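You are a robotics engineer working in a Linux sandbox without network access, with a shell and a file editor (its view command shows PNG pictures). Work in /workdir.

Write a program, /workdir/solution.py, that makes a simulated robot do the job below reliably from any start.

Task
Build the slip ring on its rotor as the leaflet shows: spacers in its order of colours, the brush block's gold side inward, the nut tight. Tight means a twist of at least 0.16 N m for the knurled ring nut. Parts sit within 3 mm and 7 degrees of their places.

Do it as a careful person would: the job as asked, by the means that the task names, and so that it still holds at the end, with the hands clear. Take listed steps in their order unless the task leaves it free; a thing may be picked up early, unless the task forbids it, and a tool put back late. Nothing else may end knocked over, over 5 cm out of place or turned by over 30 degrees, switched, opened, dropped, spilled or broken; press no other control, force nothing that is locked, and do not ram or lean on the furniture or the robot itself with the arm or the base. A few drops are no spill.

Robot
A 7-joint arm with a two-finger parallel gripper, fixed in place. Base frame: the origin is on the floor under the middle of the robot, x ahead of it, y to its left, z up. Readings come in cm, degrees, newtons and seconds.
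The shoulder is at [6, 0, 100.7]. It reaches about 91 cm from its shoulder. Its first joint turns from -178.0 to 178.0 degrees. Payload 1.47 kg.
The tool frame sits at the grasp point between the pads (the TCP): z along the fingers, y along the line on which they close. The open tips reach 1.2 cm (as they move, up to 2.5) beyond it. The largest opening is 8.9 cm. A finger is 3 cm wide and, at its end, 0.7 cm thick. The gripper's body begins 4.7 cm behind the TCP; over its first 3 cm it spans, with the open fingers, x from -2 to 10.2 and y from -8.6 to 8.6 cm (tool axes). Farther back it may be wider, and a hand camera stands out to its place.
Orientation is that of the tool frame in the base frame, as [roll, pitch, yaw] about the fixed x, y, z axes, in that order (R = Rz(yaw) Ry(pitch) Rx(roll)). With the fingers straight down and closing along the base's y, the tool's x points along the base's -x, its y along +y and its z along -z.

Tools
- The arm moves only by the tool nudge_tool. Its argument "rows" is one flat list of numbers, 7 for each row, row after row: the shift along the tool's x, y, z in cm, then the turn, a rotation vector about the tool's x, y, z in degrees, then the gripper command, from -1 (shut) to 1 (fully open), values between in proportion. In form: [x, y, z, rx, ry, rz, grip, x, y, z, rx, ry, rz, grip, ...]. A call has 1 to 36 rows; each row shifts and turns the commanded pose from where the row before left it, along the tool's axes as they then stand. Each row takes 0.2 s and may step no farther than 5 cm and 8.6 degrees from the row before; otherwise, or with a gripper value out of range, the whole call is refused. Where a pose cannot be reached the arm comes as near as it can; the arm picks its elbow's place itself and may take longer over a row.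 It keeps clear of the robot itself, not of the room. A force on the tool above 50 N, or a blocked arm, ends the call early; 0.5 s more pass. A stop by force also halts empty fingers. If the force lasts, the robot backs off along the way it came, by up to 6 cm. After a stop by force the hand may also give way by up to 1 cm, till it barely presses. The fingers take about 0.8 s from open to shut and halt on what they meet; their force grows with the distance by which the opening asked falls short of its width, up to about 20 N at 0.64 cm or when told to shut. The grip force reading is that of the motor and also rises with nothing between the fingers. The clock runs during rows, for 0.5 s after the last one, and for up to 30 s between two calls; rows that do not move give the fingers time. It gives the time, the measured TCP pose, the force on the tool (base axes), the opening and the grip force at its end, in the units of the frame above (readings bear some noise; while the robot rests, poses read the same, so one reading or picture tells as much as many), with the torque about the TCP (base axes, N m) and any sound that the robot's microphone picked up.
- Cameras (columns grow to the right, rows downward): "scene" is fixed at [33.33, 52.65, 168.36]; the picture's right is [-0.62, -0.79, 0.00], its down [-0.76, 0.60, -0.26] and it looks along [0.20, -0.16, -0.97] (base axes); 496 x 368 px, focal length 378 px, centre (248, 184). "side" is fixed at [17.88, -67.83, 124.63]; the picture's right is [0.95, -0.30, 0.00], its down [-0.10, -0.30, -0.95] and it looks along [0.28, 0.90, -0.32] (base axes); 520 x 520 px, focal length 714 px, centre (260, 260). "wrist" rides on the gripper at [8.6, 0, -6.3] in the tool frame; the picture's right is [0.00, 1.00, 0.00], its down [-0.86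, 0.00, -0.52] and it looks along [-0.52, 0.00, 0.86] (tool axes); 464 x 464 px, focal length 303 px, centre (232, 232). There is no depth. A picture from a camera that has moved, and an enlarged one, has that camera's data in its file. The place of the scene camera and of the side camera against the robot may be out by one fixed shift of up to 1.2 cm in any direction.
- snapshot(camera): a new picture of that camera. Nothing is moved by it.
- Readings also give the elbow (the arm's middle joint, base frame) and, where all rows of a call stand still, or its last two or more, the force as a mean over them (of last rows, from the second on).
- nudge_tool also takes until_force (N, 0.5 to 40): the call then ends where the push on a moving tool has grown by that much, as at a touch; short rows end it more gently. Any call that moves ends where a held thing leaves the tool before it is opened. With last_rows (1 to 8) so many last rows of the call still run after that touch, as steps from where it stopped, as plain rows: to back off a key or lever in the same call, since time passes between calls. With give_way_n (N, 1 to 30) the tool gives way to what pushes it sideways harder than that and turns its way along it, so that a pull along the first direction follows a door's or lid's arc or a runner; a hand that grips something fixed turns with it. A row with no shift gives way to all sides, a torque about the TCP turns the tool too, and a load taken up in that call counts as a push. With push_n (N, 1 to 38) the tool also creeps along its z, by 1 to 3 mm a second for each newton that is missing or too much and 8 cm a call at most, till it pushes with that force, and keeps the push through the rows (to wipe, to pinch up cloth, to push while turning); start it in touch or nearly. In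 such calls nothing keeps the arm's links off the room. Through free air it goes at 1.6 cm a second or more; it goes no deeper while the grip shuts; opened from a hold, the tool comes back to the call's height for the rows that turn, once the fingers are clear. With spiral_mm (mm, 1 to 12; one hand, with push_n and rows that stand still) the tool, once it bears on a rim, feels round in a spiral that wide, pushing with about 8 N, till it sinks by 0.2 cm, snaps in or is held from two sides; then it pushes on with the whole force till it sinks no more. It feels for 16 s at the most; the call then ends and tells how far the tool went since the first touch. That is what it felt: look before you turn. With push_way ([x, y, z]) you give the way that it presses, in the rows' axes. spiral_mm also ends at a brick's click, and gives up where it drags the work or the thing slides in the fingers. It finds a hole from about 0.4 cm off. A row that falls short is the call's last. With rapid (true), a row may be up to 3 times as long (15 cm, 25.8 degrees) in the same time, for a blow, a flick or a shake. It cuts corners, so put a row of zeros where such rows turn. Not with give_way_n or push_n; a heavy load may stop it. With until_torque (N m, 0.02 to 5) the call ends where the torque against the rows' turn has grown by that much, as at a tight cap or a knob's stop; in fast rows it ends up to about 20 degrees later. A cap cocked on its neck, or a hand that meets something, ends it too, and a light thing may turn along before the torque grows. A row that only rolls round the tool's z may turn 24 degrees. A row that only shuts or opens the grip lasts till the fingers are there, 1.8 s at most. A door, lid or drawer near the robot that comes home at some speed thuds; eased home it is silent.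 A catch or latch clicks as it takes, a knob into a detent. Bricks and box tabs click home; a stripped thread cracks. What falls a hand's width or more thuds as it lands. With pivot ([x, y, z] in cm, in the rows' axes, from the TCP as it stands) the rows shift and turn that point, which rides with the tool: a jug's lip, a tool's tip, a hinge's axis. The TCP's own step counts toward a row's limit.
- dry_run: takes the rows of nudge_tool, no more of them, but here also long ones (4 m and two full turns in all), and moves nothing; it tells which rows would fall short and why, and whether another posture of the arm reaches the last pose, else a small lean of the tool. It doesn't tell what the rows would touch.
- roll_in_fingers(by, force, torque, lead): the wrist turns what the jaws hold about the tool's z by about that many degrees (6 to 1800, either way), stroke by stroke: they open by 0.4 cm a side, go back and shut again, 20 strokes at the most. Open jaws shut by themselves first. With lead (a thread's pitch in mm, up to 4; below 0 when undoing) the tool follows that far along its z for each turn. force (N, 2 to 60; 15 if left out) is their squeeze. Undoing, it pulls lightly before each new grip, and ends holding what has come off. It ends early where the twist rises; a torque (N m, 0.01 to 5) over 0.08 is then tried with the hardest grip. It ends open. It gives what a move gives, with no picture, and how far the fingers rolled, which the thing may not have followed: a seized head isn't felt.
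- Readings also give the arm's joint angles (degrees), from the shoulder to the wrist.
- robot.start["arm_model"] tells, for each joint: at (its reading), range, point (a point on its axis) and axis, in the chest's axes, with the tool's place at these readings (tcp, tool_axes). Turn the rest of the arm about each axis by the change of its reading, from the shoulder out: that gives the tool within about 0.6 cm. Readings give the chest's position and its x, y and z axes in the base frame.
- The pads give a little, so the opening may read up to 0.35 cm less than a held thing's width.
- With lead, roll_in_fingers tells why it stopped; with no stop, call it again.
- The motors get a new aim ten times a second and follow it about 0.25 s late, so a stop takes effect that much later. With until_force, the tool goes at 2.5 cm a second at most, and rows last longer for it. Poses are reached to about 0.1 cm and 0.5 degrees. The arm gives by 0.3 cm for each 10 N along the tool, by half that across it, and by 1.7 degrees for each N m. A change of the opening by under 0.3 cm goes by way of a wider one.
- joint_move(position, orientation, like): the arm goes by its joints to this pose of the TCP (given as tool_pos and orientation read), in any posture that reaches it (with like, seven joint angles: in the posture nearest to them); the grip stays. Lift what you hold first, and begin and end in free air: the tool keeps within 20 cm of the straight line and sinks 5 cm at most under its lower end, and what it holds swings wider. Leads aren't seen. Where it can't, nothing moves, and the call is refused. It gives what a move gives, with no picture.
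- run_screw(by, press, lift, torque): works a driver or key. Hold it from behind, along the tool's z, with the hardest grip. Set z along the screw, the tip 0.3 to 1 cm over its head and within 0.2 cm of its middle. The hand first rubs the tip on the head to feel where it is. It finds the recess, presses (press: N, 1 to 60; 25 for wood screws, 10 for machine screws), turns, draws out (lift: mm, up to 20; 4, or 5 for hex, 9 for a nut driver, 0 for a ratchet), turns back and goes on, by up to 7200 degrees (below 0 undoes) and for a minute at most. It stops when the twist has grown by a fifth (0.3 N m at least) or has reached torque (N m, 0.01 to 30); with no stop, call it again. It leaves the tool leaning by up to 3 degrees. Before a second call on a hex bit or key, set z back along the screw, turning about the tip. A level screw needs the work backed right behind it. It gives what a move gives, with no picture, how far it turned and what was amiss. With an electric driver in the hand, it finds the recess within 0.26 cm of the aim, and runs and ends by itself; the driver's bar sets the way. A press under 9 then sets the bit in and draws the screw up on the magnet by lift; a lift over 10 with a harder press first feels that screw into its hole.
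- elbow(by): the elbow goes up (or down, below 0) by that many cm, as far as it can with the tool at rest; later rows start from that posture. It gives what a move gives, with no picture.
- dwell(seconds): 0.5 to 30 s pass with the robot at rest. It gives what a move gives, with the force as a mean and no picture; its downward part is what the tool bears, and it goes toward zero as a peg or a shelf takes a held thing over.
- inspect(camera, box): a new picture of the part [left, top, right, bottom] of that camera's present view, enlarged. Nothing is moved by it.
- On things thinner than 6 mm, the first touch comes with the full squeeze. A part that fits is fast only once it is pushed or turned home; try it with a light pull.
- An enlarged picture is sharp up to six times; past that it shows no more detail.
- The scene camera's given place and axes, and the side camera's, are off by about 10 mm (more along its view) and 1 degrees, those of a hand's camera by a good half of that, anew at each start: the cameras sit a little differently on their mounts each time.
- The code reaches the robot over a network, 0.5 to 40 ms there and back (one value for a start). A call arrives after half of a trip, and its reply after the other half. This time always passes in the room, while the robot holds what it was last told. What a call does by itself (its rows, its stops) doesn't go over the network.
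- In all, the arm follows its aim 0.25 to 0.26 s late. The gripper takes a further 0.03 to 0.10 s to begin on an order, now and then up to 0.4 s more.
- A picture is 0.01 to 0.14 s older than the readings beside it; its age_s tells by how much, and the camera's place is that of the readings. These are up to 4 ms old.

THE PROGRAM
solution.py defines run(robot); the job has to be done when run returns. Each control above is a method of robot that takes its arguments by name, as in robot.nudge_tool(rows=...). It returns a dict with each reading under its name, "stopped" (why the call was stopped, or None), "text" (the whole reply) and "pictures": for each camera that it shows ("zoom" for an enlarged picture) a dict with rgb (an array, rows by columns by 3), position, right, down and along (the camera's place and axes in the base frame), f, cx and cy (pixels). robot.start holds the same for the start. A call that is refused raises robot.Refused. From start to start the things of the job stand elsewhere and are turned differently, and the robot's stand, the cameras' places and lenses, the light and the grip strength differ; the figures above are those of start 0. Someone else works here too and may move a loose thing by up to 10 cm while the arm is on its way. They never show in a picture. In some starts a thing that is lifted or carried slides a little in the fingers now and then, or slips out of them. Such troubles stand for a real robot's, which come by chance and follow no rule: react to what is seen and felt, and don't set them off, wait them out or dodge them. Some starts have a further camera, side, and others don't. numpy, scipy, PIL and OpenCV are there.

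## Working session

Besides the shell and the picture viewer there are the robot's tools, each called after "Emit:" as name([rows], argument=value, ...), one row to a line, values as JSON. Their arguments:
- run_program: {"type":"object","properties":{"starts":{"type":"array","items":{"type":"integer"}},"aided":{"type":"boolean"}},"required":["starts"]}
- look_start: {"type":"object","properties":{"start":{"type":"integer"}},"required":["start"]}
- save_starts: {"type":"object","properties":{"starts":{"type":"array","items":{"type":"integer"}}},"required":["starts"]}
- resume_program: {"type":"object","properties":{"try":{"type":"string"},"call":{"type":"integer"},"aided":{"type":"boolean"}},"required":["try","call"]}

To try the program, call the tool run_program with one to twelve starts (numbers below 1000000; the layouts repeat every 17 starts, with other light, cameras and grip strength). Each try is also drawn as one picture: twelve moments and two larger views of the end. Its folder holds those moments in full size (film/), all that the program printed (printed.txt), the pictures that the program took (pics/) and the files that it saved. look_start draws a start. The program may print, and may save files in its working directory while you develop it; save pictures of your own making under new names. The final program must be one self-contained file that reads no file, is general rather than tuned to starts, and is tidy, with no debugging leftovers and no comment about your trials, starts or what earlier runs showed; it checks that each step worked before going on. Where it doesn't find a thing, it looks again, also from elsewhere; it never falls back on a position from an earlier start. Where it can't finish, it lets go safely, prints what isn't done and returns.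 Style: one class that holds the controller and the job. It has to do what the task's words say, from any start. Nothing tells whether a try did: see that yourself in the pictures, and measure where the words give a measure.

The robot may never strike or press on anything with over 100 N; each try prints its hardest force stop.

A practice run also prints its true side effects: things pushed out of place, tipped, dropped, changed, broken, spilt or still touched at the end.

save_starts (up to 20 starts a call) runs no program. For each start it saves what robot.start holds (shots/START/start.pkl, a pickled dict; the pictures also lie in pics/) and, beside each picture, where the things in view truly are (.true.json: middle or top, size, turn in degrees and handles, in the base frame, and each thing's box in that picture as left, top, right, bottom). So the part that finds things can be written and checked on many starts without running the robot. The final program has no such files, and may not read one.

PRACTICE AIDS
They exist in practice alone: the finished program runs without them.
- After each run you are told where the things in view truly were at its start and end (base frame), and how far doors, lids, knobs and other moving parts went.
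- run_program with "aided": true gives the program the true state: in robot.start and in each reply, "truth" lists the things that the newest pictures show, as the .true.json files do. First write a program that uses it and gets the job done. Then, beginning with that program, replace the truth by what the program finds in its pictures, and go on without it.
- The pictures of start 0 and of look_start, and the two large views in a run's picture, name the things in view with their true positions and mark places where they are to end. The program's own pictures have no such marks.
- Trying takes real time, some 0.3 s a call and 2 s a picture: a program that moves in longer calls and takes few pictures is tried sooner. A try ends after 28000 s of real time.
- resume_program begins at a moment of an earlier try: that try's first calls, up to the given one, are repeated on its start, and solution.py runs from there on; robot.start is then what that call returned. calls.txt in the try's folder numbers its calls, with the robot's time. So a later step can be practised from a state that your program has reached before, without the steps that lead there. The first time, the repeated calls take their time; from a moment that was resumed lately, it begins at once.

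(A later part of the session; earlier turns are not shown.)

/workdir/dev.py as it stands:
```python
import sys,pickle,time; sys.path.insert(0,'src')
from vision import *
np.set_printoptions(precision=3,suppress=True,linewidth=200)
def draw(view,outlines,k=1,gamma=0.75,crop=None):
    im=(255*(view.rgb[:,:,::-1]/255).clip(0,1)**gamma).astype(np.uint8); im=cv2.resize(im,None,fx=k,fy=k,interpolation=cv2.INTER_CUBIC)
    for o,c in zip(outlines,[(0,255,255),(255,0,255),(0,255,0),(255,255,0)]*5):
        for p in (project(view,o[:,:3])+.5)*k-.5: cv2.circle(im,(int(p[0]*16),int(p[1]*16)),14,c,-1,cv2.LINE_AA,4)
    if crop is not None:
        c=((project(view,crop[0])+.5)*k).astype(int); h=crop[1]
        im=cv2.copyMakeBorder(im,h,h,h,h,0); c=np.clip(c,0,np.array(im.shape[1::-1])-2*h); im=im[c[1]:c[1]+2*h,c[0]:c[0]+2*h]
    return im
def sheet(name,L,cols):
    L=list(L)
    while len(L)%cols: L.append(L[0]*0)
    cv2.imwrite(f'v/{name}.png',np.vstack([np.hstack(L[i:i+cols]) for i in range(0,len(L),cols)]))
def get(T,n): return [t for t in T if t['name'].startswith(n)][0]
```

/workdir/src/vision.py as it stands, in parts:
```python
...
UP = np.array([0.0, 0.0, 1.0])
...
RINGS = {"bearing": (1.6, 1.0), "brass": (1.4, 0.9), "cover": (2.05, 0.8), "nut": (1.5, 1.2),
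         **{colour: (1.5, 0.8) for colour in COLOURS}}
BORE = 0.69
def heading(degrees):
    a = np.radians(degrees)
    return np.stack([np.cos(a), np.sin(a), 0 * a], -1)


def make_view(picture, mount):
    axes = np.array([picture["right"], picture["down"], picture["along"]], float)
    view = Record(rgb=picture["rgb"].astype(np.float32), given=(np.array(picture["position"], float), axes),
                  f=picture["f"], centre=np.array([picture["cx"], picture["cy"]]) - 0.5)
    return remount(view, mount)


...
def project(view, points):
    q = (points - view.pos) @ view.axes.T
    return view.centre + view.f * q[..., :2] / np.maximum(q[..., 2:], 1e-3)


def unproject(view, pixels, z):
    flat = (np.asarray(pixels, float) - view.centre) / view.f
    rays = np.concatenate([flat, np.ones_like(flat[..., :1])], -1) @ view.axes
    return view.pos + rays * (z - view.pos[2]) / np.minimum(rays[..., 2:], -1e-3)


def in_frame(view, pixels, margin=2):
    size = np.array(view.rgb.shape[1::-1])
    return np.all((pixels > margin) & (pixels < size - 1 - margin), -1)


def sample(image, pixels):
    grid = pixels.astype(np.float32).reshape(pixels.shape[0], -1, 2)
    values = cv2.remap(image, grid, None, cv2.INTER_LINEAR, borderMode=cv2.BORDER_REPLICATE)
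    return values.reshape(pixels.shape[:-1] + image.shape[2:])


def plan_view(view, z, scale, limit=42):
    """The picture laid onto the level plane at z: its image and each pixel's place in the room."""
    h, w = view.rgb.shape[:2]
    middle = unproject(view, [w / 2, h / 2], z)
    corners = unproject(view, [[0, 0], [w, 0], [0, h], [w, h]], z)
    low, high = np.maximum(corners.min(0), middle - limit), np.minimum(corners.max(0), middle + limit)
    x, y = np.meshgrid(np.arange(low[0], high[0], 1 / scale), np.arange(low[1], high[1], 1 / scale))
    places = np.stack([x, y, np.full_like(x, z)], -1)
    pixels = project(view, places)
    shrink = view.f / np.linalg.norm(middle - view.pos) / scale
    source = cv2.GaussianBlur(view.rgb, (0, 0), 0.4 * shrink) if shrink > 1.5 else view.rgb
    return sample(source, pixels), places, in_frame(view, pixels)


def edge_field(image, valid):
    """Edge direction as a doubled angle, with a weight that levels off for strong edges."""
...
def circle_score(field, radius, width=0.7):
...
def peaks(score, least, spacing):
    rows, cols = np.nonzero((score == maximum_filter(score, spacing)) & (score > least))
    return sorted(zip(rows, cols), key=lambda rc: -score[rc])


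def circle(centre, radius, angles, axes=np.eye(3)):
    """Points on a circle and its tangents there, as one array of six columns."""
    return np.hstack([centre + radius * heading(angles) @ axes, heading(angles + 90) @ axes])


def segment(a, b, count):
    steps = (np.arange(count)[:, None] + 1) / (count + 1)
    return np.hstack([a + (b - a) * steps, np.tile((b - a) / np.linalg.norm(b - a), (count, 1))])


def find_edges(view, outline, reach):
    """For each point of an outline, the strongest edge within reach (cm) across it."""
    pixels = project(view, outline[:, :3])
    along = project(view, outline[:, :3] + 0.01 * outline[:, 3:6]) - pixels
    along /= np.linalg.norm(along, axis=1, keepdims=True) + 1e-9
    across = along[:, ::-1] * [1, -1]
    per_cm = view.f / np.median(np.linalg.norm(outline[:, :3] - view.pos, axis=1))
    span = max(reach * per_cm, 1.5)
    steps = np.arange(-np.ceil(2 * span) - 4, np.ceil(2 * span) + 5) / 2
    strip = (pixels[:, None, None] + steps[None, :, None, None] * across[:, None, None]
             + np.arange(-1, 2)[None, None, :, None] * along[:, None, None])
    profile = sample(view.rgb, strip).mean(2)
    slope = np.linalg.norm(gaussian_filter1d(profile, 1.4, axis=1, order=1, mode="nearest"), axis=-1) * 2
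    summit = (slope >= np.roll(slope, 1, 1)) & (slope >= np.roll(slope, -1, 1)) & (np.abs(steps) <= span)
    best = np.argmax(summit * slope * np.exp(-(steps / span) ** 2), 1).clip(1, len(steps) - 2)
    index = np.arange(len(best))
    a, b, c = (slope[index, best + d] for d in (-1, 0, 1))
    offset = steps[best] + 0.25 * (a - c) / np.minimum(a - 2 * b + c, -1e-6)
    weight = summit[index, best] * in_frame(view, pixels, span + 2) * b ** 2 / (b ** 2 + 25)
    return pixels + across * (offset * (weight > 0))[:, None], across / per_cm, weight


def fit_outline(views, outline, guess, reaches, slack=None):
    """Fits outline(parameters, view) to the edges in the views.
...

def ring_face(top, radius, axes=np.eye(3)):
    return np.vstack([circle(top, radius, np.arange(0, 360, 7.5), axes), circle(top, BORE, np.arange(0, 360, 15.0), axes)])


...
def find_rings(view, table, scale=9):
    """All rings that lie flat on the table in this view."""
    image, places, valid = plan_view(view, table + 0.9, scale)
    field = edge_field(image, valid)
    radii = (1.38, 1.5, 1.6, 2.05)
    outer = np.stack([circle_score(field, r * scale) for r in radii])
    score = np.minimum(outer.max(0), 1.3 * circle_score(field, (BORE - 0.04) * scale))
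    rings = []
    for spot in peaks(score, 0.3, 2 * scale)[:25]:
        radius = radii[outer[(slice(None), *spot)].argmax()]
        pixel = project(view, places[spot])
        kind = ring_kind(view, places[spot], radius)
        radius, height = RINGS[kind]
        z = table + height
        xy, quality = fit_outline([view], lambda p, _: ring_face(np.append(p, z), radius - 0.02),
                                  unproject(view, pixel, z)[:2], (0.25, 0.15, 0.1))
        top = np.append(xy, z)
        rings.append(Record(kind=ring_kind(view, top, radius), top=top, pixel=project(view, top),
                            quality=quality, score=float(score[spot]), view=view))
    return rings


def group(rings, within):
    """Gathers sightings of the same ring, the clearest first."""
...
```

View /workdir/v/a.png

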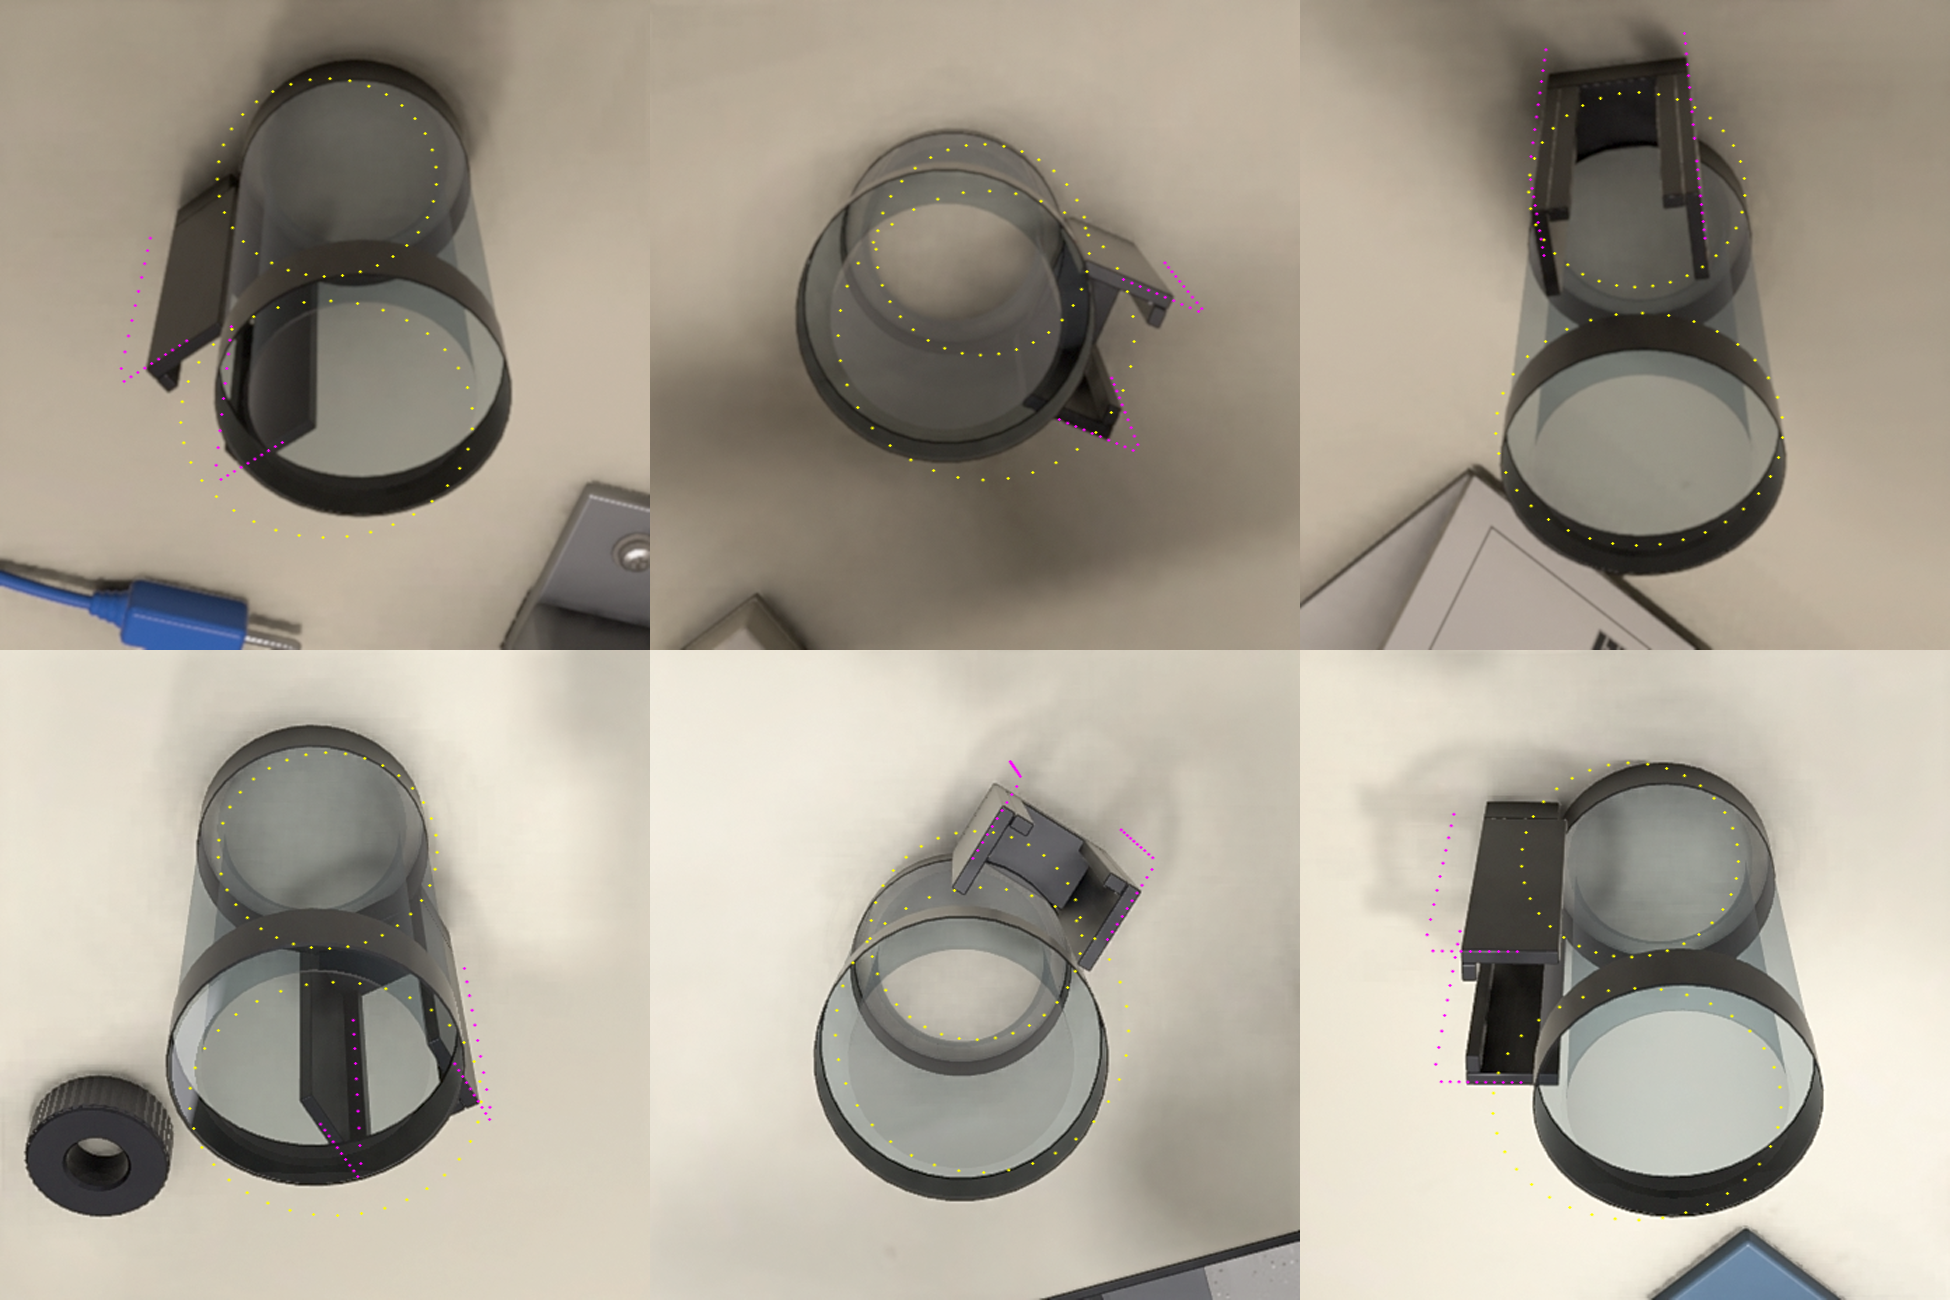

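```bash
cd /workdir; python3 - <<'EOF'
s=open('src/vision.py').read()
a=s.index('def find_edges'); b=s.index('def ring_face')
s=s[:a]+'''def box_faces(x0, x1, y0, y1, z0, z1):
    corners = np.array([[x, y, z] for x in (x0, x1) for y in (y0, y1) for z in (z0, z1)], float)
    return corners[[[0, 1, 3, 2], [4, 5, 7, 6], [0, 1, 5, 4], [2, 3, 7, 6], [0, 2, 6, 4], [1, 3, 7, 5]]]


def lathe_faces(*profile, sides=48):
    """The faces swept by a profile of (radius, height) points round the z axis."""
    ring = heading(np.linspace(0, 360, sides + 1))
    levels = [r * ring + z * UP for r, z in profile]
    return np.concatenate([np.stack([a[:-1], a[1:], b[1:], b[:-1]], 1) for a, b in zip(levels, levels[1:])])


def solid(*faces):
    """A body of four-sided faces, with points and tangents along their edges."""
    faces = np.concatenate(faces)
    ends = {tuple(sorted((tuple(a), tuple(b)))) for face in faces.round(4) for a, b in zip(face, np.roll(face, 1, 0))}
    lines = [(np.array(a), np.array(b)) for a, b in sorted(ends) if a != b]
    edges = np.vstack([segment(a, b, max(1, int(np.linalg.norm(b - a) / 0.22))) for a, b in lines])
    return Record(faces=faces, edges=edges)


def posed(outline, pose):
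    return np.hstack([outline[:, :3] @ pose.axes + pose.origin, outline[:, 3:] @ pose.axes])


def upright(x, y, z, yaw=0.0):
    return Record(origin=np.array([x, y, z], float), axes=np.array([heading(yaw), heading(yaw + 90), UP]))


def paint(view, faces, fine=1):
    """The mask that these faces cover in the view."""
    mask = np.zeros(np.array(view.rgb.shape[:2]) * fine, np.uint8)
    for corners in ((project(view, faces) + 0.5) * fine - 0.5).clip(-2e4, 2e4):
        cv2.fillConvexPoly(mask, np.int32(corners * 16 + 0.5), 1, cv2.LINE_8, 4)
    return mask


def directions(view, outline):
    pixels = project(view, outline[:, :3])
    along = project(view, outline[:, :3] + 0.01 * outline[:, 3:]) - pixels
    along /= np.linalg.norm(along, axis=1, keepdims=True) + 1e-9
    return pixels, along, along[:, ::-1] * [1, -1]


def silhouette(view, body, pose):
    """For each edge point of a body: +1 or -1 if the body lies on that side of it alone, else 0."""
    mask = paint(view, body.faces @ pose.axes + pose.origin, 3).astype(np.float32)
    pixels, _, across = directions(view, posed(body.edges, pose))
    near, far = (sample(mask, (pixels + d * across + 0.5) * 3 - 0.5) - sample(mask, (pixels - d * across + 0.5) * 3 - 0.5)
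                 for d in (0.7, 2.0))
    return np.sign(near) * (near * far > 0.8)


def find_edges(view, image, outline, sides, reach):
    """For each point of an outline, the clearest edge within reach (cm) across it.

    With sides, only edges count at which the image rises toward that side.
    """
    pixels, along, across = directions(view, outline)
    per_cm = view.f / np.median(np.linalg.norm(outline[:, :3] - view.pos, axis=1))
    span = max(reach * per_cm, 1.5)
    steps = np.arange(-np.ceil(2 * span) - 4, np.ceil(2 * span) + 5) / 2
    strip = (pixels[:, None, None] + steps[None, :, None, None] * across[:, None, None]
             + np.arange(-1, 2)[None, None, :, None] * along[:, None, None])
    slope = 2 * gaussian_filter1d(sample(image, strip).mean(2), 1.4 * max(1, per_cm / 30), axis=1, order=1, mode="nearest")
    slope = np.linalg.norm(slope, axis=-1) if sides is None else np.maximum(slope * sides[:, None], 0)
    summit = (slope >= np.roll(slope, 1, 1)) & (slope >= np.roll(slope, -1, 1)) & (np.abs(steps) <= span)
    best = np.argmax(summit * slope * np.exp(-(steps / span) ** 2), 1).clip(1, len(steps) - 2)
    index = np.arange(len(best))
    a, b, c = (slope[index, best + d] for d in (-1, 0, 1))
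    offset = (steps[best] + 0.25 * (a - c) / np.minimum(a - 2 * b + c, -1e-6)) * summit[index, best]
    shown = in_frame(view, pixels) & (sample(view.hidden, pixels) == 0)
    return Record(spot=pixels + across * offset[:, None], across=across / per_cm, shown=shown,
                  weight=summit[index, best] * shown * b ** 2 / (b ** 2 + 9))


def fit_pose(views, shape, pose_of, guess, reaches, slack=None, shade=None):
    """Fits the pose pose_of(parameters) of a shape to the edges in the views.

    The shape is an outline, or a solid whose silhouette is sought in the map shade(rgb).
    Gives the parameters and the share of the visible outline that lies on an edge.
    """
    guess = x = np.array(guess, float)
    slack = np.full(len(x), 20.0) if slack is None else np.asarray(slack, float)
    images = [view.rgb if shade is None else shade(view.rgb) for view in views]
    for reach in reaches:
        found = []
        for view, image in zip(views, images):
            outline, sides = shape, None
            if shade is not None:
                sides = silhouette(view, shape, pose_of(x))
                outline, sides = shape.edges[sides != 0], sides[sides != 0]
            if len(outline):
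                found.append((view, outline, find_edges(view, image, posed(outline, pose_of(x)), sides, reach)))
        if sum(edge.shown.sum() for _, _, edge in found) < 12:
            return x, 0.0
        weight, shown = (np.concatenate([getattr(edge, k) for _, _, edge in found]) for k in ("weight", "shown"))

        def misses(p):
            pose = pose_of(p)
            return np.concatenate([((project(view, posed(outline, pose)[:, :3]) - edge.spot) * edge.across).sum(1)
                                   for view, outline, edge in found])

        miss = misses(x)
        jacobian = np.stack([(misses(x + d) - miss) / 1e-3 for d in 1e-3 * np.eye(len(x))], 1)
        scale, step = reach / 3, np.zeros(len(x))
        for _ in range(6):
            w = weight / (scale ** 2 + (miss + jacobian @ step) ** 2)
            step = -np.linalg.solve((jacobian.T * w) @ jacobian + np.diag(slack ** -2),
                                    (jacobian.T * w) @ miss + (x - guess) / slack ** 2)
        x = x + step
    return x, float((weight * (np.abs(miss + jacobian @ step) < max(0.6 * reach, 0.05))).sum() / shown.sum())


def darkness(rgb):
    return -60 * np.log(rgb.mean(-1) + 20)


def blueness(rgb):
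    return 200 * (rgb[..., 2] - rgb[..., 0]) / (rgb[..., 2] + rgb[..., 0] + 40)


def orangeness(rgb):
    return 300 * (rgb[..., 0] - rgb[..., 1]) / (rgb[..., 0] + rgb[..., 1] + 20)


'''+s[b:]
s=s.replace('''def ring_face(top, radius, axes=np.eye(3)):
    return np.vstack([circle(top, radius, np.arange(0, 360, 7.5), axes), circle(top, BORE, np.arange(0, 360, 15.0), axes)])
''','''def ring_outline(kind):
    """The circles on a ring's top face, in the frame of its underside."""
    radius, height = RINGS[kind]
    radii = (1.57, 1.347, 0.927, BORE) if kind == "bearing" else (radius - 0.02, BORE)
    return np.vstack([circle(height * UP, r, np.linspace(0, 360, int(32 * r), endpoint=False)) for r in radii])
''')
s=s.replace('''        radius, height = RINGS[kind]
        z = table + height
        xy, quality = fit_outline([view], lambda p, _: ring_face(np.append(p, z), radius - 0.02),
                                  unproject(view, pixel, z)[:2], (0.25, 0.15, 0.1))
''','''        z = table + RINGS[kind][1]
        xy, quality = fit_pose([view], ring_outline(kind), lambda p: upright(*p, table),
                               unproject(view, pixel, z)[:2], (0.2, 0.12, 0.08))
''')
s=s.replace("f=picture[\"f\"], centre","hidden=np.zeros(picture[\"rgb\"].shape[:2], np.uint8), f=picture[\"f\"], centre")
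open('src/vision.py','w').write(s)
EOF
cat > t_geo.py <<'EOF'
from dev import *
from scipy.optimize import minimize
def housing(R=2.1,b0=0.6,b1=0.6,w=1.25,x0=1.75,x1=3.3,hp=5.5,t=0.2,lip=0.75,lt=0.2,fl=0.4,H=7.9):
    return solid(lathe_faces((R,0),(R,b0)),lathe_faces((R,H-b1),(R,H)),box_faces(x0,x1,w-t,w,0,hp),box_faces(x0,x1,-w,t-w,0,hp),
      box_faces(x1-lt,x1,lip,w,0,hp),box_faces(x1-lt,x1,-w,-lip,0,hp),box_faces(x0+.1,x1,-w,w,0,fl))
def block(a=1.0,b=0.4,H=7.0): return solid(box_faces(-b,b,-a,a,1.8,H))
def measure(name,make,dims,shade,off):
    sets=[]
    for s in ('a4','a7','a10','a13'):
        d=pickle.load(open(f'data/{s}.pkl','rb')); t=get(d['T'],name)
        V=[make_view(pic,d['mount']) for tag,pic,*_ in d['D'] if tag==name]
        c=np.array(t['centre'])-off*heading(t['yaw']-90); sets.append([V,np.array([c[0],c[1],d['table'],t['yaw']-90]),None])
    for it in range(3):
        body=make(**dims); J=[];M=[];W=[]
        for S in sets:
            x,q=fit_pose(S[0],body,lambda p:upright(*p),S[1] if S[2] is None else S[2],(0.3,0.15,0.08),shade=shade); S[2]=x
            if it==2: print(name,x-S[1],x[2],q)
        def cost(dd):
            body=make(**dd); c=0
            for V,_,x in sets:
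                pose=upright(*x)
                for v in V:
                    m=cv2.resize(paint(v,body.faces@pose.axes+pose.origin,3).astype('f'),None,fx=1/3,fy=1/3,interpolation=cv2.INTER_AREA)
                    g=shade(v.rgb); e=np.hypot(cv2.Sobel(m,5,1,0),cv2.Sobel(m,5,0,1)).sum()
                    c+=(cv2.Sobel(m,5,1,0)*cv2.Sobel(g,5,1,0)+cv2.Sobel(m,5,0,1)*cv2.Sobel(g,5,0,1)).sum()/e
            return c
        for k in dims:
            vals=dims[k]+np.arange(-3,4)*(0.05,0.02,0.01)[it]; dims[k]=round(float(vals[np.argmax([cost({**dims,k:v}) for v in vals])]),3)
        print(dims)
    L=[]
    for V,_,x in sets[:2]:
        for v in V: pose=upright(*x); sd=silhouette(v,body,pose); L.append(draw(v,[posed(body.edges[sd!=0],pose)]))
    return L
L=measure('clear',housing,dict(R=2.1,b0=0.6,b1=0.6,w=1.25,x0=1.75,x1=3.3,hp=5.5,t=0.2,lip=0.75,lt=0.2,fl=0.4,H=7.9),darkness,0.6)
L+=measure('orange',block,dict(a=1.0,b=0.4,H=7.0),orangeness,0)
sheet('a',L[:4]+L[6:10],4)
EOF
time python3 t_geo.py
```

```text
{'R': 2.1, 'b0': 0.75, 'b1': 0.75, 'w': 1.25, 'x0': 1.8, 'x1': 3.3, 'hp': 5.65, 't': 0.2, 'lip': 0.75, 'lt': 0.2, 'fl': 0.55, 'H': 7.9}
{'R': 2.1, 'b0': 0.81, 'b1': 0.81, 'w': 1.27, 'x0': 1.82, 'x1': 3.3, 'hp': 5.63, 't': 0.22, 'lip': 0.73, 'lt': 0.2, 'fl': 0.61, 'H': 7.88}
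clear [0.004 0.032 0.036 0.621] 73.9499109262025 0.6684058404737904
clear [ 0.018 -0.005 -0.008 -0.177] 73.86523010963862 0.6704110952524038
clear [-0.009  0.024  0.022  0.301] 73.90096753225959 0.6049964113516325
clear [-0.066 -0.07   0.081  0.032] 73.89382687279094 0.6799457914510351
{'R': 2.11, 'b0': 0.84, 'b1': 0.84, 'w': 1.27, 'x0': 1.82, 'x1': 3.31, 'hp': 5.6, 't': 0.21, 'lip': 0.73, 'lt': 0.2, 'fl': 0.64, 'H': 7.85}
{'a': 1.0, 'b': 0.4, 'H': 7.0}
{'a': 0.98, 'b': 0.4, 'H': 7.02}
orange [-0.009 -0.03  -0.068 -0.502] 73.84600650529842 0.8135671412691157
orange [ 0.122  0.001 -0.163  1.227] 73.71099307677918 0.7665346183028876
orange [0.06  0.126 0.016 4.609] 73.89565637734931 0.7099488793349847
orange [-0.074 -0.066 -0.041  0.965] 73.77159801187756 0.7773345683044169
{'a': 0.97, 'b': 0.39, 'H': 7.05}
real	0m37.099s
user	0m36.464s
sys	0m3.101s
```

View /workdir/v/a.png

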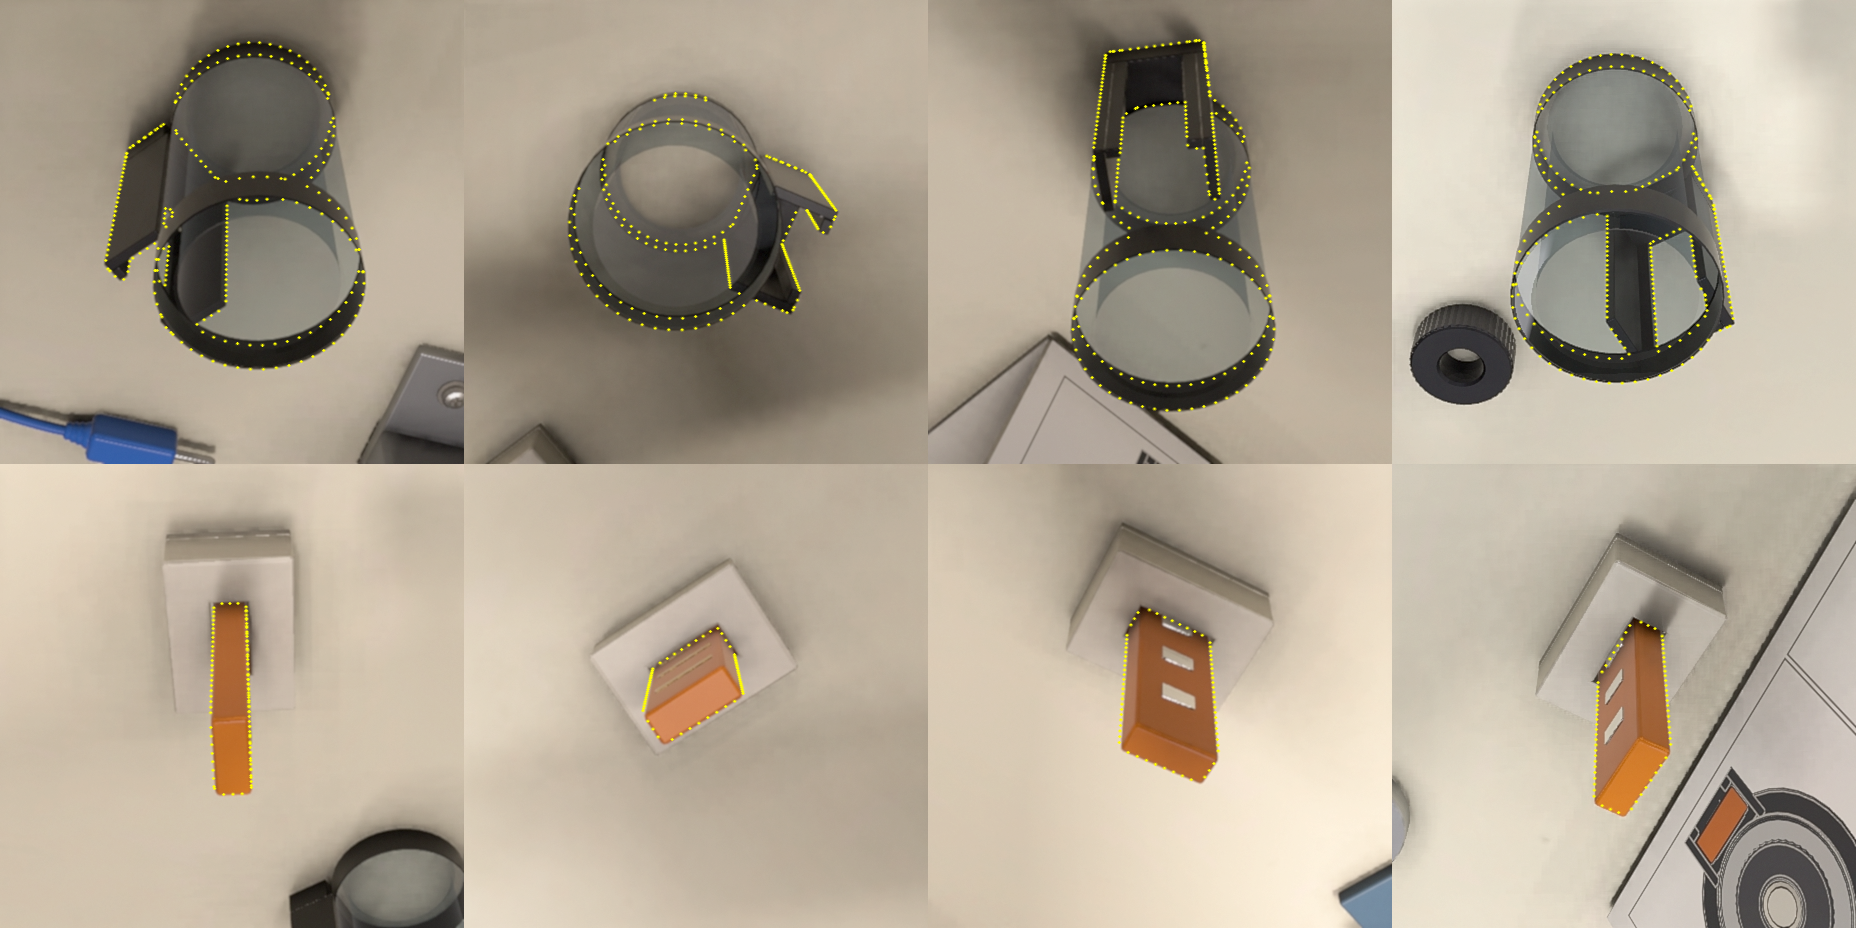

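```bash
cd /workdir; cat >> src/vision.py <<'EOF'


PLATE = solid(box_faces(-3.5, 3.5, -5.0, 5.0, 0, 0.6))
FLANGE = solid(lathe_faces((0, 1.8), (2.7, 1.8), (2.7, 2.4), (0, 2.4), sides=64))
SHAFT = lathe_faces((0.75, 2.4), (0.75, 12.4), (0, 12.4), sides=12)
HOUSING = solid(lathe_faces((2.1, 0), (2.1, 0.8)), lathe_faces((2.1, 7.1), (2.1, 7.9)),
                box_faces(1.8, 3.3, 1.06, 1.26, 0, 5.6), box_faces(1.8, 3.3, -1.26, -1.06, 0, 5.6),
                box_faces(3.1, 3.3, 0.73, 1.26, 0, 5.6), box_faces(3.1, 3.3, -1.26, -0.73, 0, 5.6),
                box_faces(1.9, 3.3, -1.26, 1.26, 0, 0.6))
BLOCK = solid(box_faces(-0.39, 0.39, -0.98, 0.98, 0, 6.6))
BLOCK_IN_STAND = solid(box_faces(-0.39, 0.39, -0.98, 0.98, 1.4, 6.6))


def hsv(rgb):
    return np.moveaxis(cv2.cvtColor(np.float32(rgb) / 255, cv2.COLOR_RGB2HSV), -1, 0)


def blobs(mask):
    count, labels = cv2.connectedComponents(mask.astype(np.uint8))
    return [np.nonzero(labels == k) for k in range(1, count)]


def find_plate(view, table):
    """The rotor's steel-blue plate with the dark flange in its middle: x, y and turn, or None."""
    image, places, valid = plan_view(view, table + 0.5, 6)
    blue = blueness(cv2.GaussianBlur(image, (0, 0), 0.8))
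    best, least = None, 0.4
    for level in (0, 10, 22):
        mask = cv2.morphologyEx(np.uint8((blue > level) & valid), cv2.MORPH_OPEN, np.ones((3, 3)))
        for blob in blobs(mask):
            (x, y), (a, b), turn = cv2.minAreaRect(np.float32(places[blob][:, :2]))
            if not (6 < min(a, b) < 8.5 and 9 < max(a, b) < 11.5):
                continue
            pose, quality = fit_pose([view], PLATE, lambda p: upright(p[0], p[1], table, p[2]),
                                     [x, y, turn + 90 * (a > b)], (0.6, 0.3, 0.2), shade=blueness)
            disc = circle(np.array([*pose[:2], table + 2.4]), 1.7, np.arange(0, 360, 20.0))[:, :3]
            middle = np.median(sample(view.rgb, project(view, disc)), 0)
            plate = np.median(image[blob], 0)
            steel = plate[1] - plate[0] > 0.35 * (plate[2] - plate[0]) and plate[0] > 0.3 * plate[2]
            if quality > least and steel and middle[2] < 0.85 * plate[2]:
                best, least = pose, quality
    return best


def find_housings(view, table):
    """Places where both of the housing's dark bands show as circles."""
    top, places, valid = plan_view(view, table + 7.5, 8)
    scores = []
    for z in (7.5, 0.4):
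        pixels = project(view, places * [1, 1, 0] + (table + z) * UP)
        scores.append(circle_score(edge_field(sample(view.rgb, pixels), in_frame(view, pixels)), 2.1 * 8, 1.2))
    score = np.minimum(scores[0], 1.5 * scores[1])
    return [Record(top=places[spot], score=float(score[spot]), view=view) for spot in peaks(score, 0.2, 24)[:4]]


def fit_housing(views, x, y, z, yaws=np.arange(0, 360, 6.0)):
    """The pose of the upright housing near a place, with the way that its pocket faces."""
    pocket = np.array([[r, s, h] for r in (2.5, 3.1) for s in (-1.16, 1.16) for h in np.linspace(0.5, 5.3, 8)])
    maps = [cv2.GaussianBlur(darkness(view.rgb), (0, 0), 0.8) for view in views]

    def pocket_darkness(yaw):
        pose = upright(x, y, z, yaw)
        return sum(sample(m, project(v, pocket @ pose.axes + pose.origin)).mean() for v, m in zip(views, maps))

    dark = np.array([pocket_darkness(yaw) for yaw in yaws])
    summits = np.nonzero((dark >= np.roll(dark, 1)) & (dark >= np.roll(dark, -1)))[0]
    fits = [fit_pose(views, HOUSING, lambda p: upright(*p), [x, y, z, yaws[k]], (0.4, 0.25, 0.12, 0.08),
                     [1, 1, 0.1, 20], darkness) for k in sorted(summits, key=lambda k: -dark[k])[:3]]
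    return max(fits, key=lambda fit: fit[1])


def orange_mask(view):
    hue, saturation, value = hsv(cv2.GaussianBlur(view.rgb, (0, 0), 0.8))
    return (hue > 11) & (hue < 34) & (saturation > 0.45) & (value > 0.2)


def find_blocks(view, table):
    """Places of orange patches of the brush block's size."""
    found = []
    for rows, cols in blobs(orange_mask(view)):
        top = unproject(view, [cols.mean(), rows.mean()], table + 4.6)
        area = len(rows) * (np.linalg.norm(top - view.pos) / view.f) ** 2
        if 1.0 < area < 16:
            found.append(Record(top=top, score=min(area, 5) / 5, view=view))
    return found


def fit_block(views, x, y, z):
    """The pose of the block that stands in its holder near a place; its turn is known but for a half."""
    masks = [orange_mask(view) for view in views]

    def overlap(yaw):
        pose = upright(x, y, z, yaw)
        drawn = [paint(view, BLOCK_IN_STAND.faces @ pose.axes + pose.origin) > 0 for view in views]
        return sum(2 * (d & m).sum() - d.sum() for d, m in zip(drawn, masks))

    yaws = sorted(np.arange(0, 180, 30.0), key=overlap)[-4:]
    fits = [fit_pose(views, BLOCK_IN_STAND, lambda p: upright(*p), [x, y, z, yaw], (0.6, 0.4, 0.25, 0.12, 0.08),
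                     [1, 1, 0.05, 40], orangeness) for yaw in yaws]
    return max(fits, key=lambda fit: fit[1])
EOF
cat > t_find.py <<'EOF'
from dev import *
for s in sys.argv[1:]:
    d=pickle.load(open(f'data/{s}.pkl','rb')); T=d['T']
    V=[make_view(pic,d['mount']) for tag,pic,*_ in d['D'] if tag in('scan','over','cal')]
    ro=get(T,'slip'); h=get(T,'clear'); b=get(T,'orange')
    print(s,'plate',[None if (p:=find_plate(v,74)) is None else np.round([*(p[:2]-ro['centre'][:2]),(p[2]-ro['yaw'])%180-90],1).tolist() for v in V])
    c=np.array(h['centre'])-0.6*heading(h['yaw']-90)
    G=group([r for v in V[2:] for r in find_housings(v,d['table'])],1.0); G.sort(key=lambda g:-sum(r.score for r in g))
    print('  housing',[(np.round(g[0].top[:2]-c[:2],1).tolist(),[round(r.score,2) for r in g]) for g in G[:3]])
    t0=time.time(); x,q=fit_housing([r.view for r in G[0][:3]],*G[0][0].top[:2],d['table']); print('   fit',x-[*c[:2],74,(h['yaw']-90)%360],q,time.time()-t0)
    G=group([r for v in V[2:] for r in find_blocks(v,d['table'])],1.2); G.sort(key=lambda g:-sum(r.score for r in g))
    print('  block',[(np.round(g[0].top[:2]-b['centre'][:2],1).tolist(),[round(r.score,2) for r in g]) for g in G[:3]])
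    t0=time.time(); x,q=fit_block([r.view for r in G[0][:3]],*np.mean([r.top[:2] for r in G[0]],0),d['table']+.4); print('   fit',x-[*b['centre'][:2],74.4,(b['yaw']-90)%180],q,time.time()-t0)
EOF
python3 t_find.py a4 a7 a10 a13
```

```text
a4 plate [[0.0, 0.0, -0.2], [0.1, 0.1, -0.0], [-0.0, 0.0, -0.1], [-0.0, 0.0, 0.0], [0.0, 0.1, 0.1], [-0.0, 0.0, -0.1], [0.0, 0.0, 0.1], [0.1, 0.1, -0.1], [-0.0, 0.0, -0.1], [0.0, 0.1, 0.0]]
  housing [([0.7, -0.4], [0.74, 0.61]), ([-41.1, 13.9], [0.37, 0.34]), ([-20.6, 21.7], [0.29, 0.28])]
   fit [  0.805  -0.325  -0.598 -44.518] 0.3095252717820519 0.11621260643005371
  block [([0.0, -0.2], [1.0, 1.0, 1.0, np.float64(0.98), np.float64(0.96), np.float64(0.38)]), ([4.5, 21.1], [np.float64(0.99), np.float64(0.97), np.float64(0.8), np.float64(0.78), np.float64(0.58), np.float64(0.55), np.float64(0.45)]), ([9.3, 11.6], [np.float64(0.72), np.float64(0.64), np.float64(0.62)])]
   fit [ 0.042 -0.127 -0.213 -9.506] 0.5128753439894 0.19001317024230957
a7 plate [[0.2, -0.1, -0.1], [0.1, -0.1, -0.0], [0.1, -0.1, -0.1], [0.0, 0.0, -0.0], [0.1, 0.0, 0.1], [0.2, -0.0, 0.0], [0.2, -0.1, 0.0], [0.1, -0.1, -0.1], [0.1, 0.0, -0.1], [0.0, 0.1, 0.0]]
  housing [([0.3, -0.2], [0.73, 0.68, 0.63, 0.63, 0.63, 0.55, 0.44]), ([-4.3, 23.7], [0.32, 0.23]), ([2.1, 0.0], [0.5])]
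   fit [   0.046   -0.022   -0.163 -360.005] 0.49238678975201694 0.16296863555908203
  block [([0.3, 0.2], [1.0, 1.0, 1.0, 1.0, 1.0, 1.0]), ([-0.2, 10.2], [np.float64(0.73), np.float64(0.67), np.float64(0.61), np.float64(0.55), np.float64(0.45)]), ([5.1, -0.6], [np.float64(0.7), np.float64(0.59), np.float64(0.54)])]
   fit [ 0.09   0.01  -0.076  4.002] 0.5458618908393674 0.1212468147277832
a10 plate [[-0.1, -0.0, -0.0], None, [-0.1, 0.0, -0.0], [-0.1, -0.0, 0.0], [0.0, 0.1, 0.1], [-0.0, -0.1, 0.1], [-0.0, 0.0, 0.0], [0.0, 0.0, 0.1], [0.0, 0.1, -0.2], [0.1, 0.0, 0.3]]
  housing [([0.4, 0.1], [0.7, 0.67, 0.67, 0.64, 0.64, 0.6, 0.59, 0.54]), ([-13.8, 18.0], [0.32, 0.25]), ([-32.6, -16.7], [0.4])]
   fit [ 0.087  0.001 -0.226 -0.676] 0.6124903022738437 0.2139580249786377
  block [([-0.1, 0.1], [1.0, 1.0, 1.0, 1.0, np.float64(0.83), np.float64(0.71), np.float64(0.55)]), ([19.1, -12.5], [1.0, np.float64(0.97), np.float64(0.89), np.float64(0.49), np.float64(0.41)]), ([10.2, -17.9], [np.float64(0.66), np.float64(0.57)])]
   fit [ 0.067  0.067 -0.172  0.751] 0.5403914251247374 0.12285089492797852
a13 plate [[0.0, 0.0, -0.0], None, [-0.0, -0.1, -0.0], None, [-0.0, 0.1, 0.2], None, [0.0, -0.1, -0.1], [0.1, -0.0, 0.2], [-0.1, -0.0, -0.2], [-0.1, 0.1, 0.2]]
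  housing [([0.3, -0.8], [0.75, 0.73, 0.67, 0.64, 0.58, 0.56, 0.56]), ([-4.9, 24.7], [0.32, 0.27]), ([13.6, -9.5], [0.48])]
   fit [-0.023 -0.186 -0.259 -0.142] 0.346353015059945 0.18478941917419434
  block [([3.9, 30.3], [1.0, 1.0, 1.0, 1.0, 1.0, np.float64(0.73), np.float64(0.52)]), ([0.1, -0.2], [1.0, 1.0, np.float64(0.62)]), ([9.5, 20.1], [np.float64(0.75), np.float64(0.66)])]
   fit [ 3.929 30.291 -0.09  93.138] 0.22100697731485172 0.1401667594909668
```

```bash
cd /workdir; python3 - <<'EOF'
s=open('src/vision.py').read()
s=s.replace("for level in (0, 10, 22):","for level in (-24, -12, 0, 12, 24):")
s=s.replace("steel = plate[1] - plate[0] > 0.35 * (plate[2] - plate[0]) and plate[0] > 0.3 * plate[2]","steel = 0.3 * plate[2] < plate[0] and 0.65 * plate[2] < plate[1]")
a=s.index('def fit_housing'); b=s.index('def orange_mask')
s=s[:a]+s[b:]
a=s.index('def fit_block')
s=s[:a].rstrip()+'\n'
s=s.replace('''def darkness(rgb):''','''def search_pose(views, body, shade, pose_of, seeds, spread, slack):
    """Tries each seed at all level shifts up to spread, then fits the most promising ones."""
    steps = np.arange(-spread, spread + 0.01, 0.2)
    shifts = np.array([[dx, dy, 0] for dx in steps for dy in steps])
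    images = [shade(view.rgb) for view in views]
    tried = []
    for seed in seeds:
        pose, contrasts = pose_of(seed), [np.zeros((len(shifts), 1))]
        for view, image in zip(views, images):
            sides = silhouette(view, body, pose)
            keep = np.nonzero(sides)[0][::2]
            outline = posed(body.edges[keep], pose)
            if len(keep):
                step = directions(view, outline)[2] * sides[keep, None] * max(1, 0.15 * pixels_per_cm(view, pose.origin))
                pixels = project(view, outline[:, :3] + shifts[:, None])
                shown = in_frame(view, pixels) & (sample(view.hidden, pixels) == 0)
                contrasts.append(shown * np.tanh((sample(image, pixels + step) - sample(image, pixels - step)) / 30))
        scores = np.hstack(contrasts).mean(1)
        tried.append((scores.max(), np.concatenate([seed[:2] + shifts[scores.argmax(), :2], seed[2:]])))
    fits = [fit_pose(views, body, pose_of, start, (0.3, 0.2, 0.12, 0.08), slack, shade)
            for _, start in sorted(tried, key=lambda t: -t[0])[:3]]
    return max(fits, key=lambda fit: fit[1])


def darkness(rgb):''')
s=s.replace('''def in_frame(''','''def pixels_per_cm(view, point):
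    return view.f / np.linalg.norm(point - view.pos)


def in_frame(''')
s=s.replace("per_cm = view.f / np.median(np.linalg.norm(outline[:, :3] - view.pos, axis=1))","per_cm = pixels_per_cm(view, outline[:, :3].mean(0))")
s=s.replace("area = len(rows) * (np.linalg.norm(top - view.pos) / view.f) ** 2","area = len(rows) / pixels_per_cm(view, top) ** 2").replace("score=min(area, 5) / 5","score=float(min(area, 5) / 5)")
s=s.replace("shrink = view.f / np.linalg.norm(middle - view.pos) / scale","shrink = pixels_per_cm(view, middle) / scale")
s=s.replace("(hue < 34)","(hue < 31)")
open('src/vision.py','w').write(s)
s=open('t_find.py').read()
s=s.replace("fit_housing([r.view for r in G[0][:3]],*G[0][0].top[:2],d['table'])","search_pose([r.view for r in G[0][:3]],HOUSING,darkness,lambda p:upright(*p),[[*np.mean([r.top[:2] for r in G[0]],0),d['table'],y] for y in range(0,360,12)],1.0,[1,1,.1,20])")
s=s.replace("fit_block([r.view for r in G[0][:3]],*np.mean([r.top[:2] for r in G[0]],0),d['table']+.4)","search_pose([r.view for r in G[0][:3]],BLOCK_IN_STAND,orangeness,lambda p:upright(*p),[[*np.mean([r.top[:2] for r in G[0]],0),d['table']+.4,y] for y in range(0,180,15)],1.0,[1,1,.05,30])")
s+='''
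    for v in [make_view(pic,d['mount']) for tag,pic,*_ in d['D'] if tag=='orange']:
        pose=upright(*b['centre'][:2],74.3,b['yaw']-90); m=cv2.erode(paint(v,BLOCK_IN_STAND.faces@pose.axes+pose.origin),np.ones((9,9)))>0
        h_,s_,v_=hsv(v.rgb); print('     hue',np.percentile(h_[m],[10,50,80]),np.percentile(s_[m],[10,50]),end='')
    print()
'''
open('t_find.py','w').write(s)
EOF
python3 t_find.py a4 a7 a10 a13 | cut -c1-230
```

```text
a4 plate [[0.0, 0.0, -0.2], [0.1, 0.1, -0.0], [-0.0, 0.0, -0.1], [-0.0, 0.0, 0.0], [0.0, 0.1, 0.1], [-0.0, 0.0, -0.1], [0.0, 0.0, 0.1], [0.1, 0.1, -0.1], [-0.0, 0.0, -0.1], [0.0, 0.1, 0.0]]
  housing [([0.7, -0.4], [0.74, 0.61]), ([-41.1, 13.9], [0.37, 0.34]), ([-20.6, 21.7], [0.29, 0.28])]
   fit [ 0.008  0.096 -0.148  2.163] 0.425111730047997 0.28865623474121094
  block [([0.0, -0.2], [1.0, 1.0, 1.0, 0.98, 0.96, 0.38]), ([4.5, 21.1], [0.99, 0.97, 0.8, 0.78, 0.58, 0.55, 0.45]), ([9.3, 11.6], [0.72, 0.64, 0.62])]
   fit [ 0.041 -0.129 -0.209 -9.716] 0.4985837103093712 0.12315130233764648
     hue [21.356 22.131 24.079] [0.783 0.804]     hue [20.241 20.889 22.5  ] [0.481 0.655]     hue [20.25  21.29  22.154] [0.533 0.762]
a7 plate [[0.2, -0.1, -0.1], [0.1, -0.1, -0.0], [0.1, -0.1, -0.1], [0.0, 0.0, -0.0], [0.1, 0.0, 0.1], [0.2, -0.0, 0.0], [0.2, -0.1, 0.0], [0.1, -0.1, -0.1], [0.1, 0.0, -0.1], [0.0, 0.1, 0.0]]
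  housing [([0.3, -0.2], [0.73, 0.68, 0.63, 0.63, 0.63, 0.55, 0.44]), ([-4.3, 23.7], [0.32, 0.23]), ([2.1, 0.0], [0.5])]
   fit [ 0.037 -0.002 -0.158 -0.743] 0.5091477245946455 0.4190669059753418
  block [([0.3, 0.2], [1.0, 1.0, 1.0, 1.0, 1.0, 1.0]), ([-0.2, 10.2], [0.73, 0.67, 0.61, 0.55, 0.45]), ([5.1, -0.6], [0.7, 0.59, 0.54])]
   fit [ 0.086  0.011 -0.071  3.958] 0.5770814933028876 0.1204066276550293
     hue [20.241 21.99  25.465] [0.512 0.726]     hue [19.737 20.526 23.514] [0.451 0.624]     hue [20.27  22.105 23.75 ] [0.533 0.761]
a10 plate [[-0.1, -0.0, -0.0], None, [-0.1, 0.0, -0.0], [-0.1, -0.0, 0.0], [0.0, 0.1, 0.1], [-0.0, -0.1, 0.1], [-0.0, 0.0, 0.0], [0.0, 0.0, 0.1], [0.0, 0.1, -0.2], [0.1, 0.0, 0.3]]
  housing [([0.4, 0.1], [0.7, 0.67, 0.67, 0.64, 0.64, 0.6, 0.59, 0.54]), ([-13.8, 18.0], [0.32, 0.25]), ([-32.6, -16.7], [0.4])]
   fit [ 0.087  0.001 -0.226 -0.67 ] 0.6093822960714692 0.5830845832824707
  block [([-0.1, 0.1], [1.0, 1.0, 1.0, 1.0, 0.83, 0.71, 0.55]), ([19.1, -12.5], [1.0, 0.97, 0.89, 0.49, 0.41]), ([10.2, -17.9], [0.66, 0.57])]
   fit [ 0.059  0.124 -0.1    3.525] 0.5894211394877373 0.16933393478393555
     hue [21.6   22.785 25.92 ] [0.612 0.737]     hue [21.429 22.435 24.651] [0.557 0.642]     hue [21.639 22.727 25.899] [0.569 0.765]
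a13 plate [[0.0, 0.0, -0.0], [-0.1, -0.0, 0.2], [-0.0, -0.1, -0.0], [-0.1, 0.0, 0.1], [-0.0, 0.1, 0.2], [-0.0, -0.1, 0.1], [0.0, -0.1, -0.1], [0.1, -0.0, 0.2], [-0.1, -0.0, -0.2], [-0.1, 0.1, 0.2]]
  housing [([0.3, -0.8], [0.75, 0.73, 0.67, 0.64, 0.58, 0.56, 0.56]), ([-4.9, 24.7], [0.32, 0.27]), ([13.6, -9.5], [0.48])]
   fit [-0.055 -0.155 -0.288 41.673] 0.3931592654449094 0.5955431461334229
  block [([3.9, 30.3], [1.0, 1.0, 1.0, 1.0, 1.0, 0.73, 0.52]), ([0.1, -0.2], [1.0, 1.0, 0.62]), ([9.5, 20.1], [0.75, 0.66])]
   fit [ 3.93  30.292 -0.093 93.02 ] 0.21978080091137572 0.14535236358642578
     hue [22.5   23.429 25.357] [0.774 0.831]     hue [22.5   23.049 24.225] [0.576 0.645]     hue [22.105 22.857 24.839] [0.606 0.778]
```

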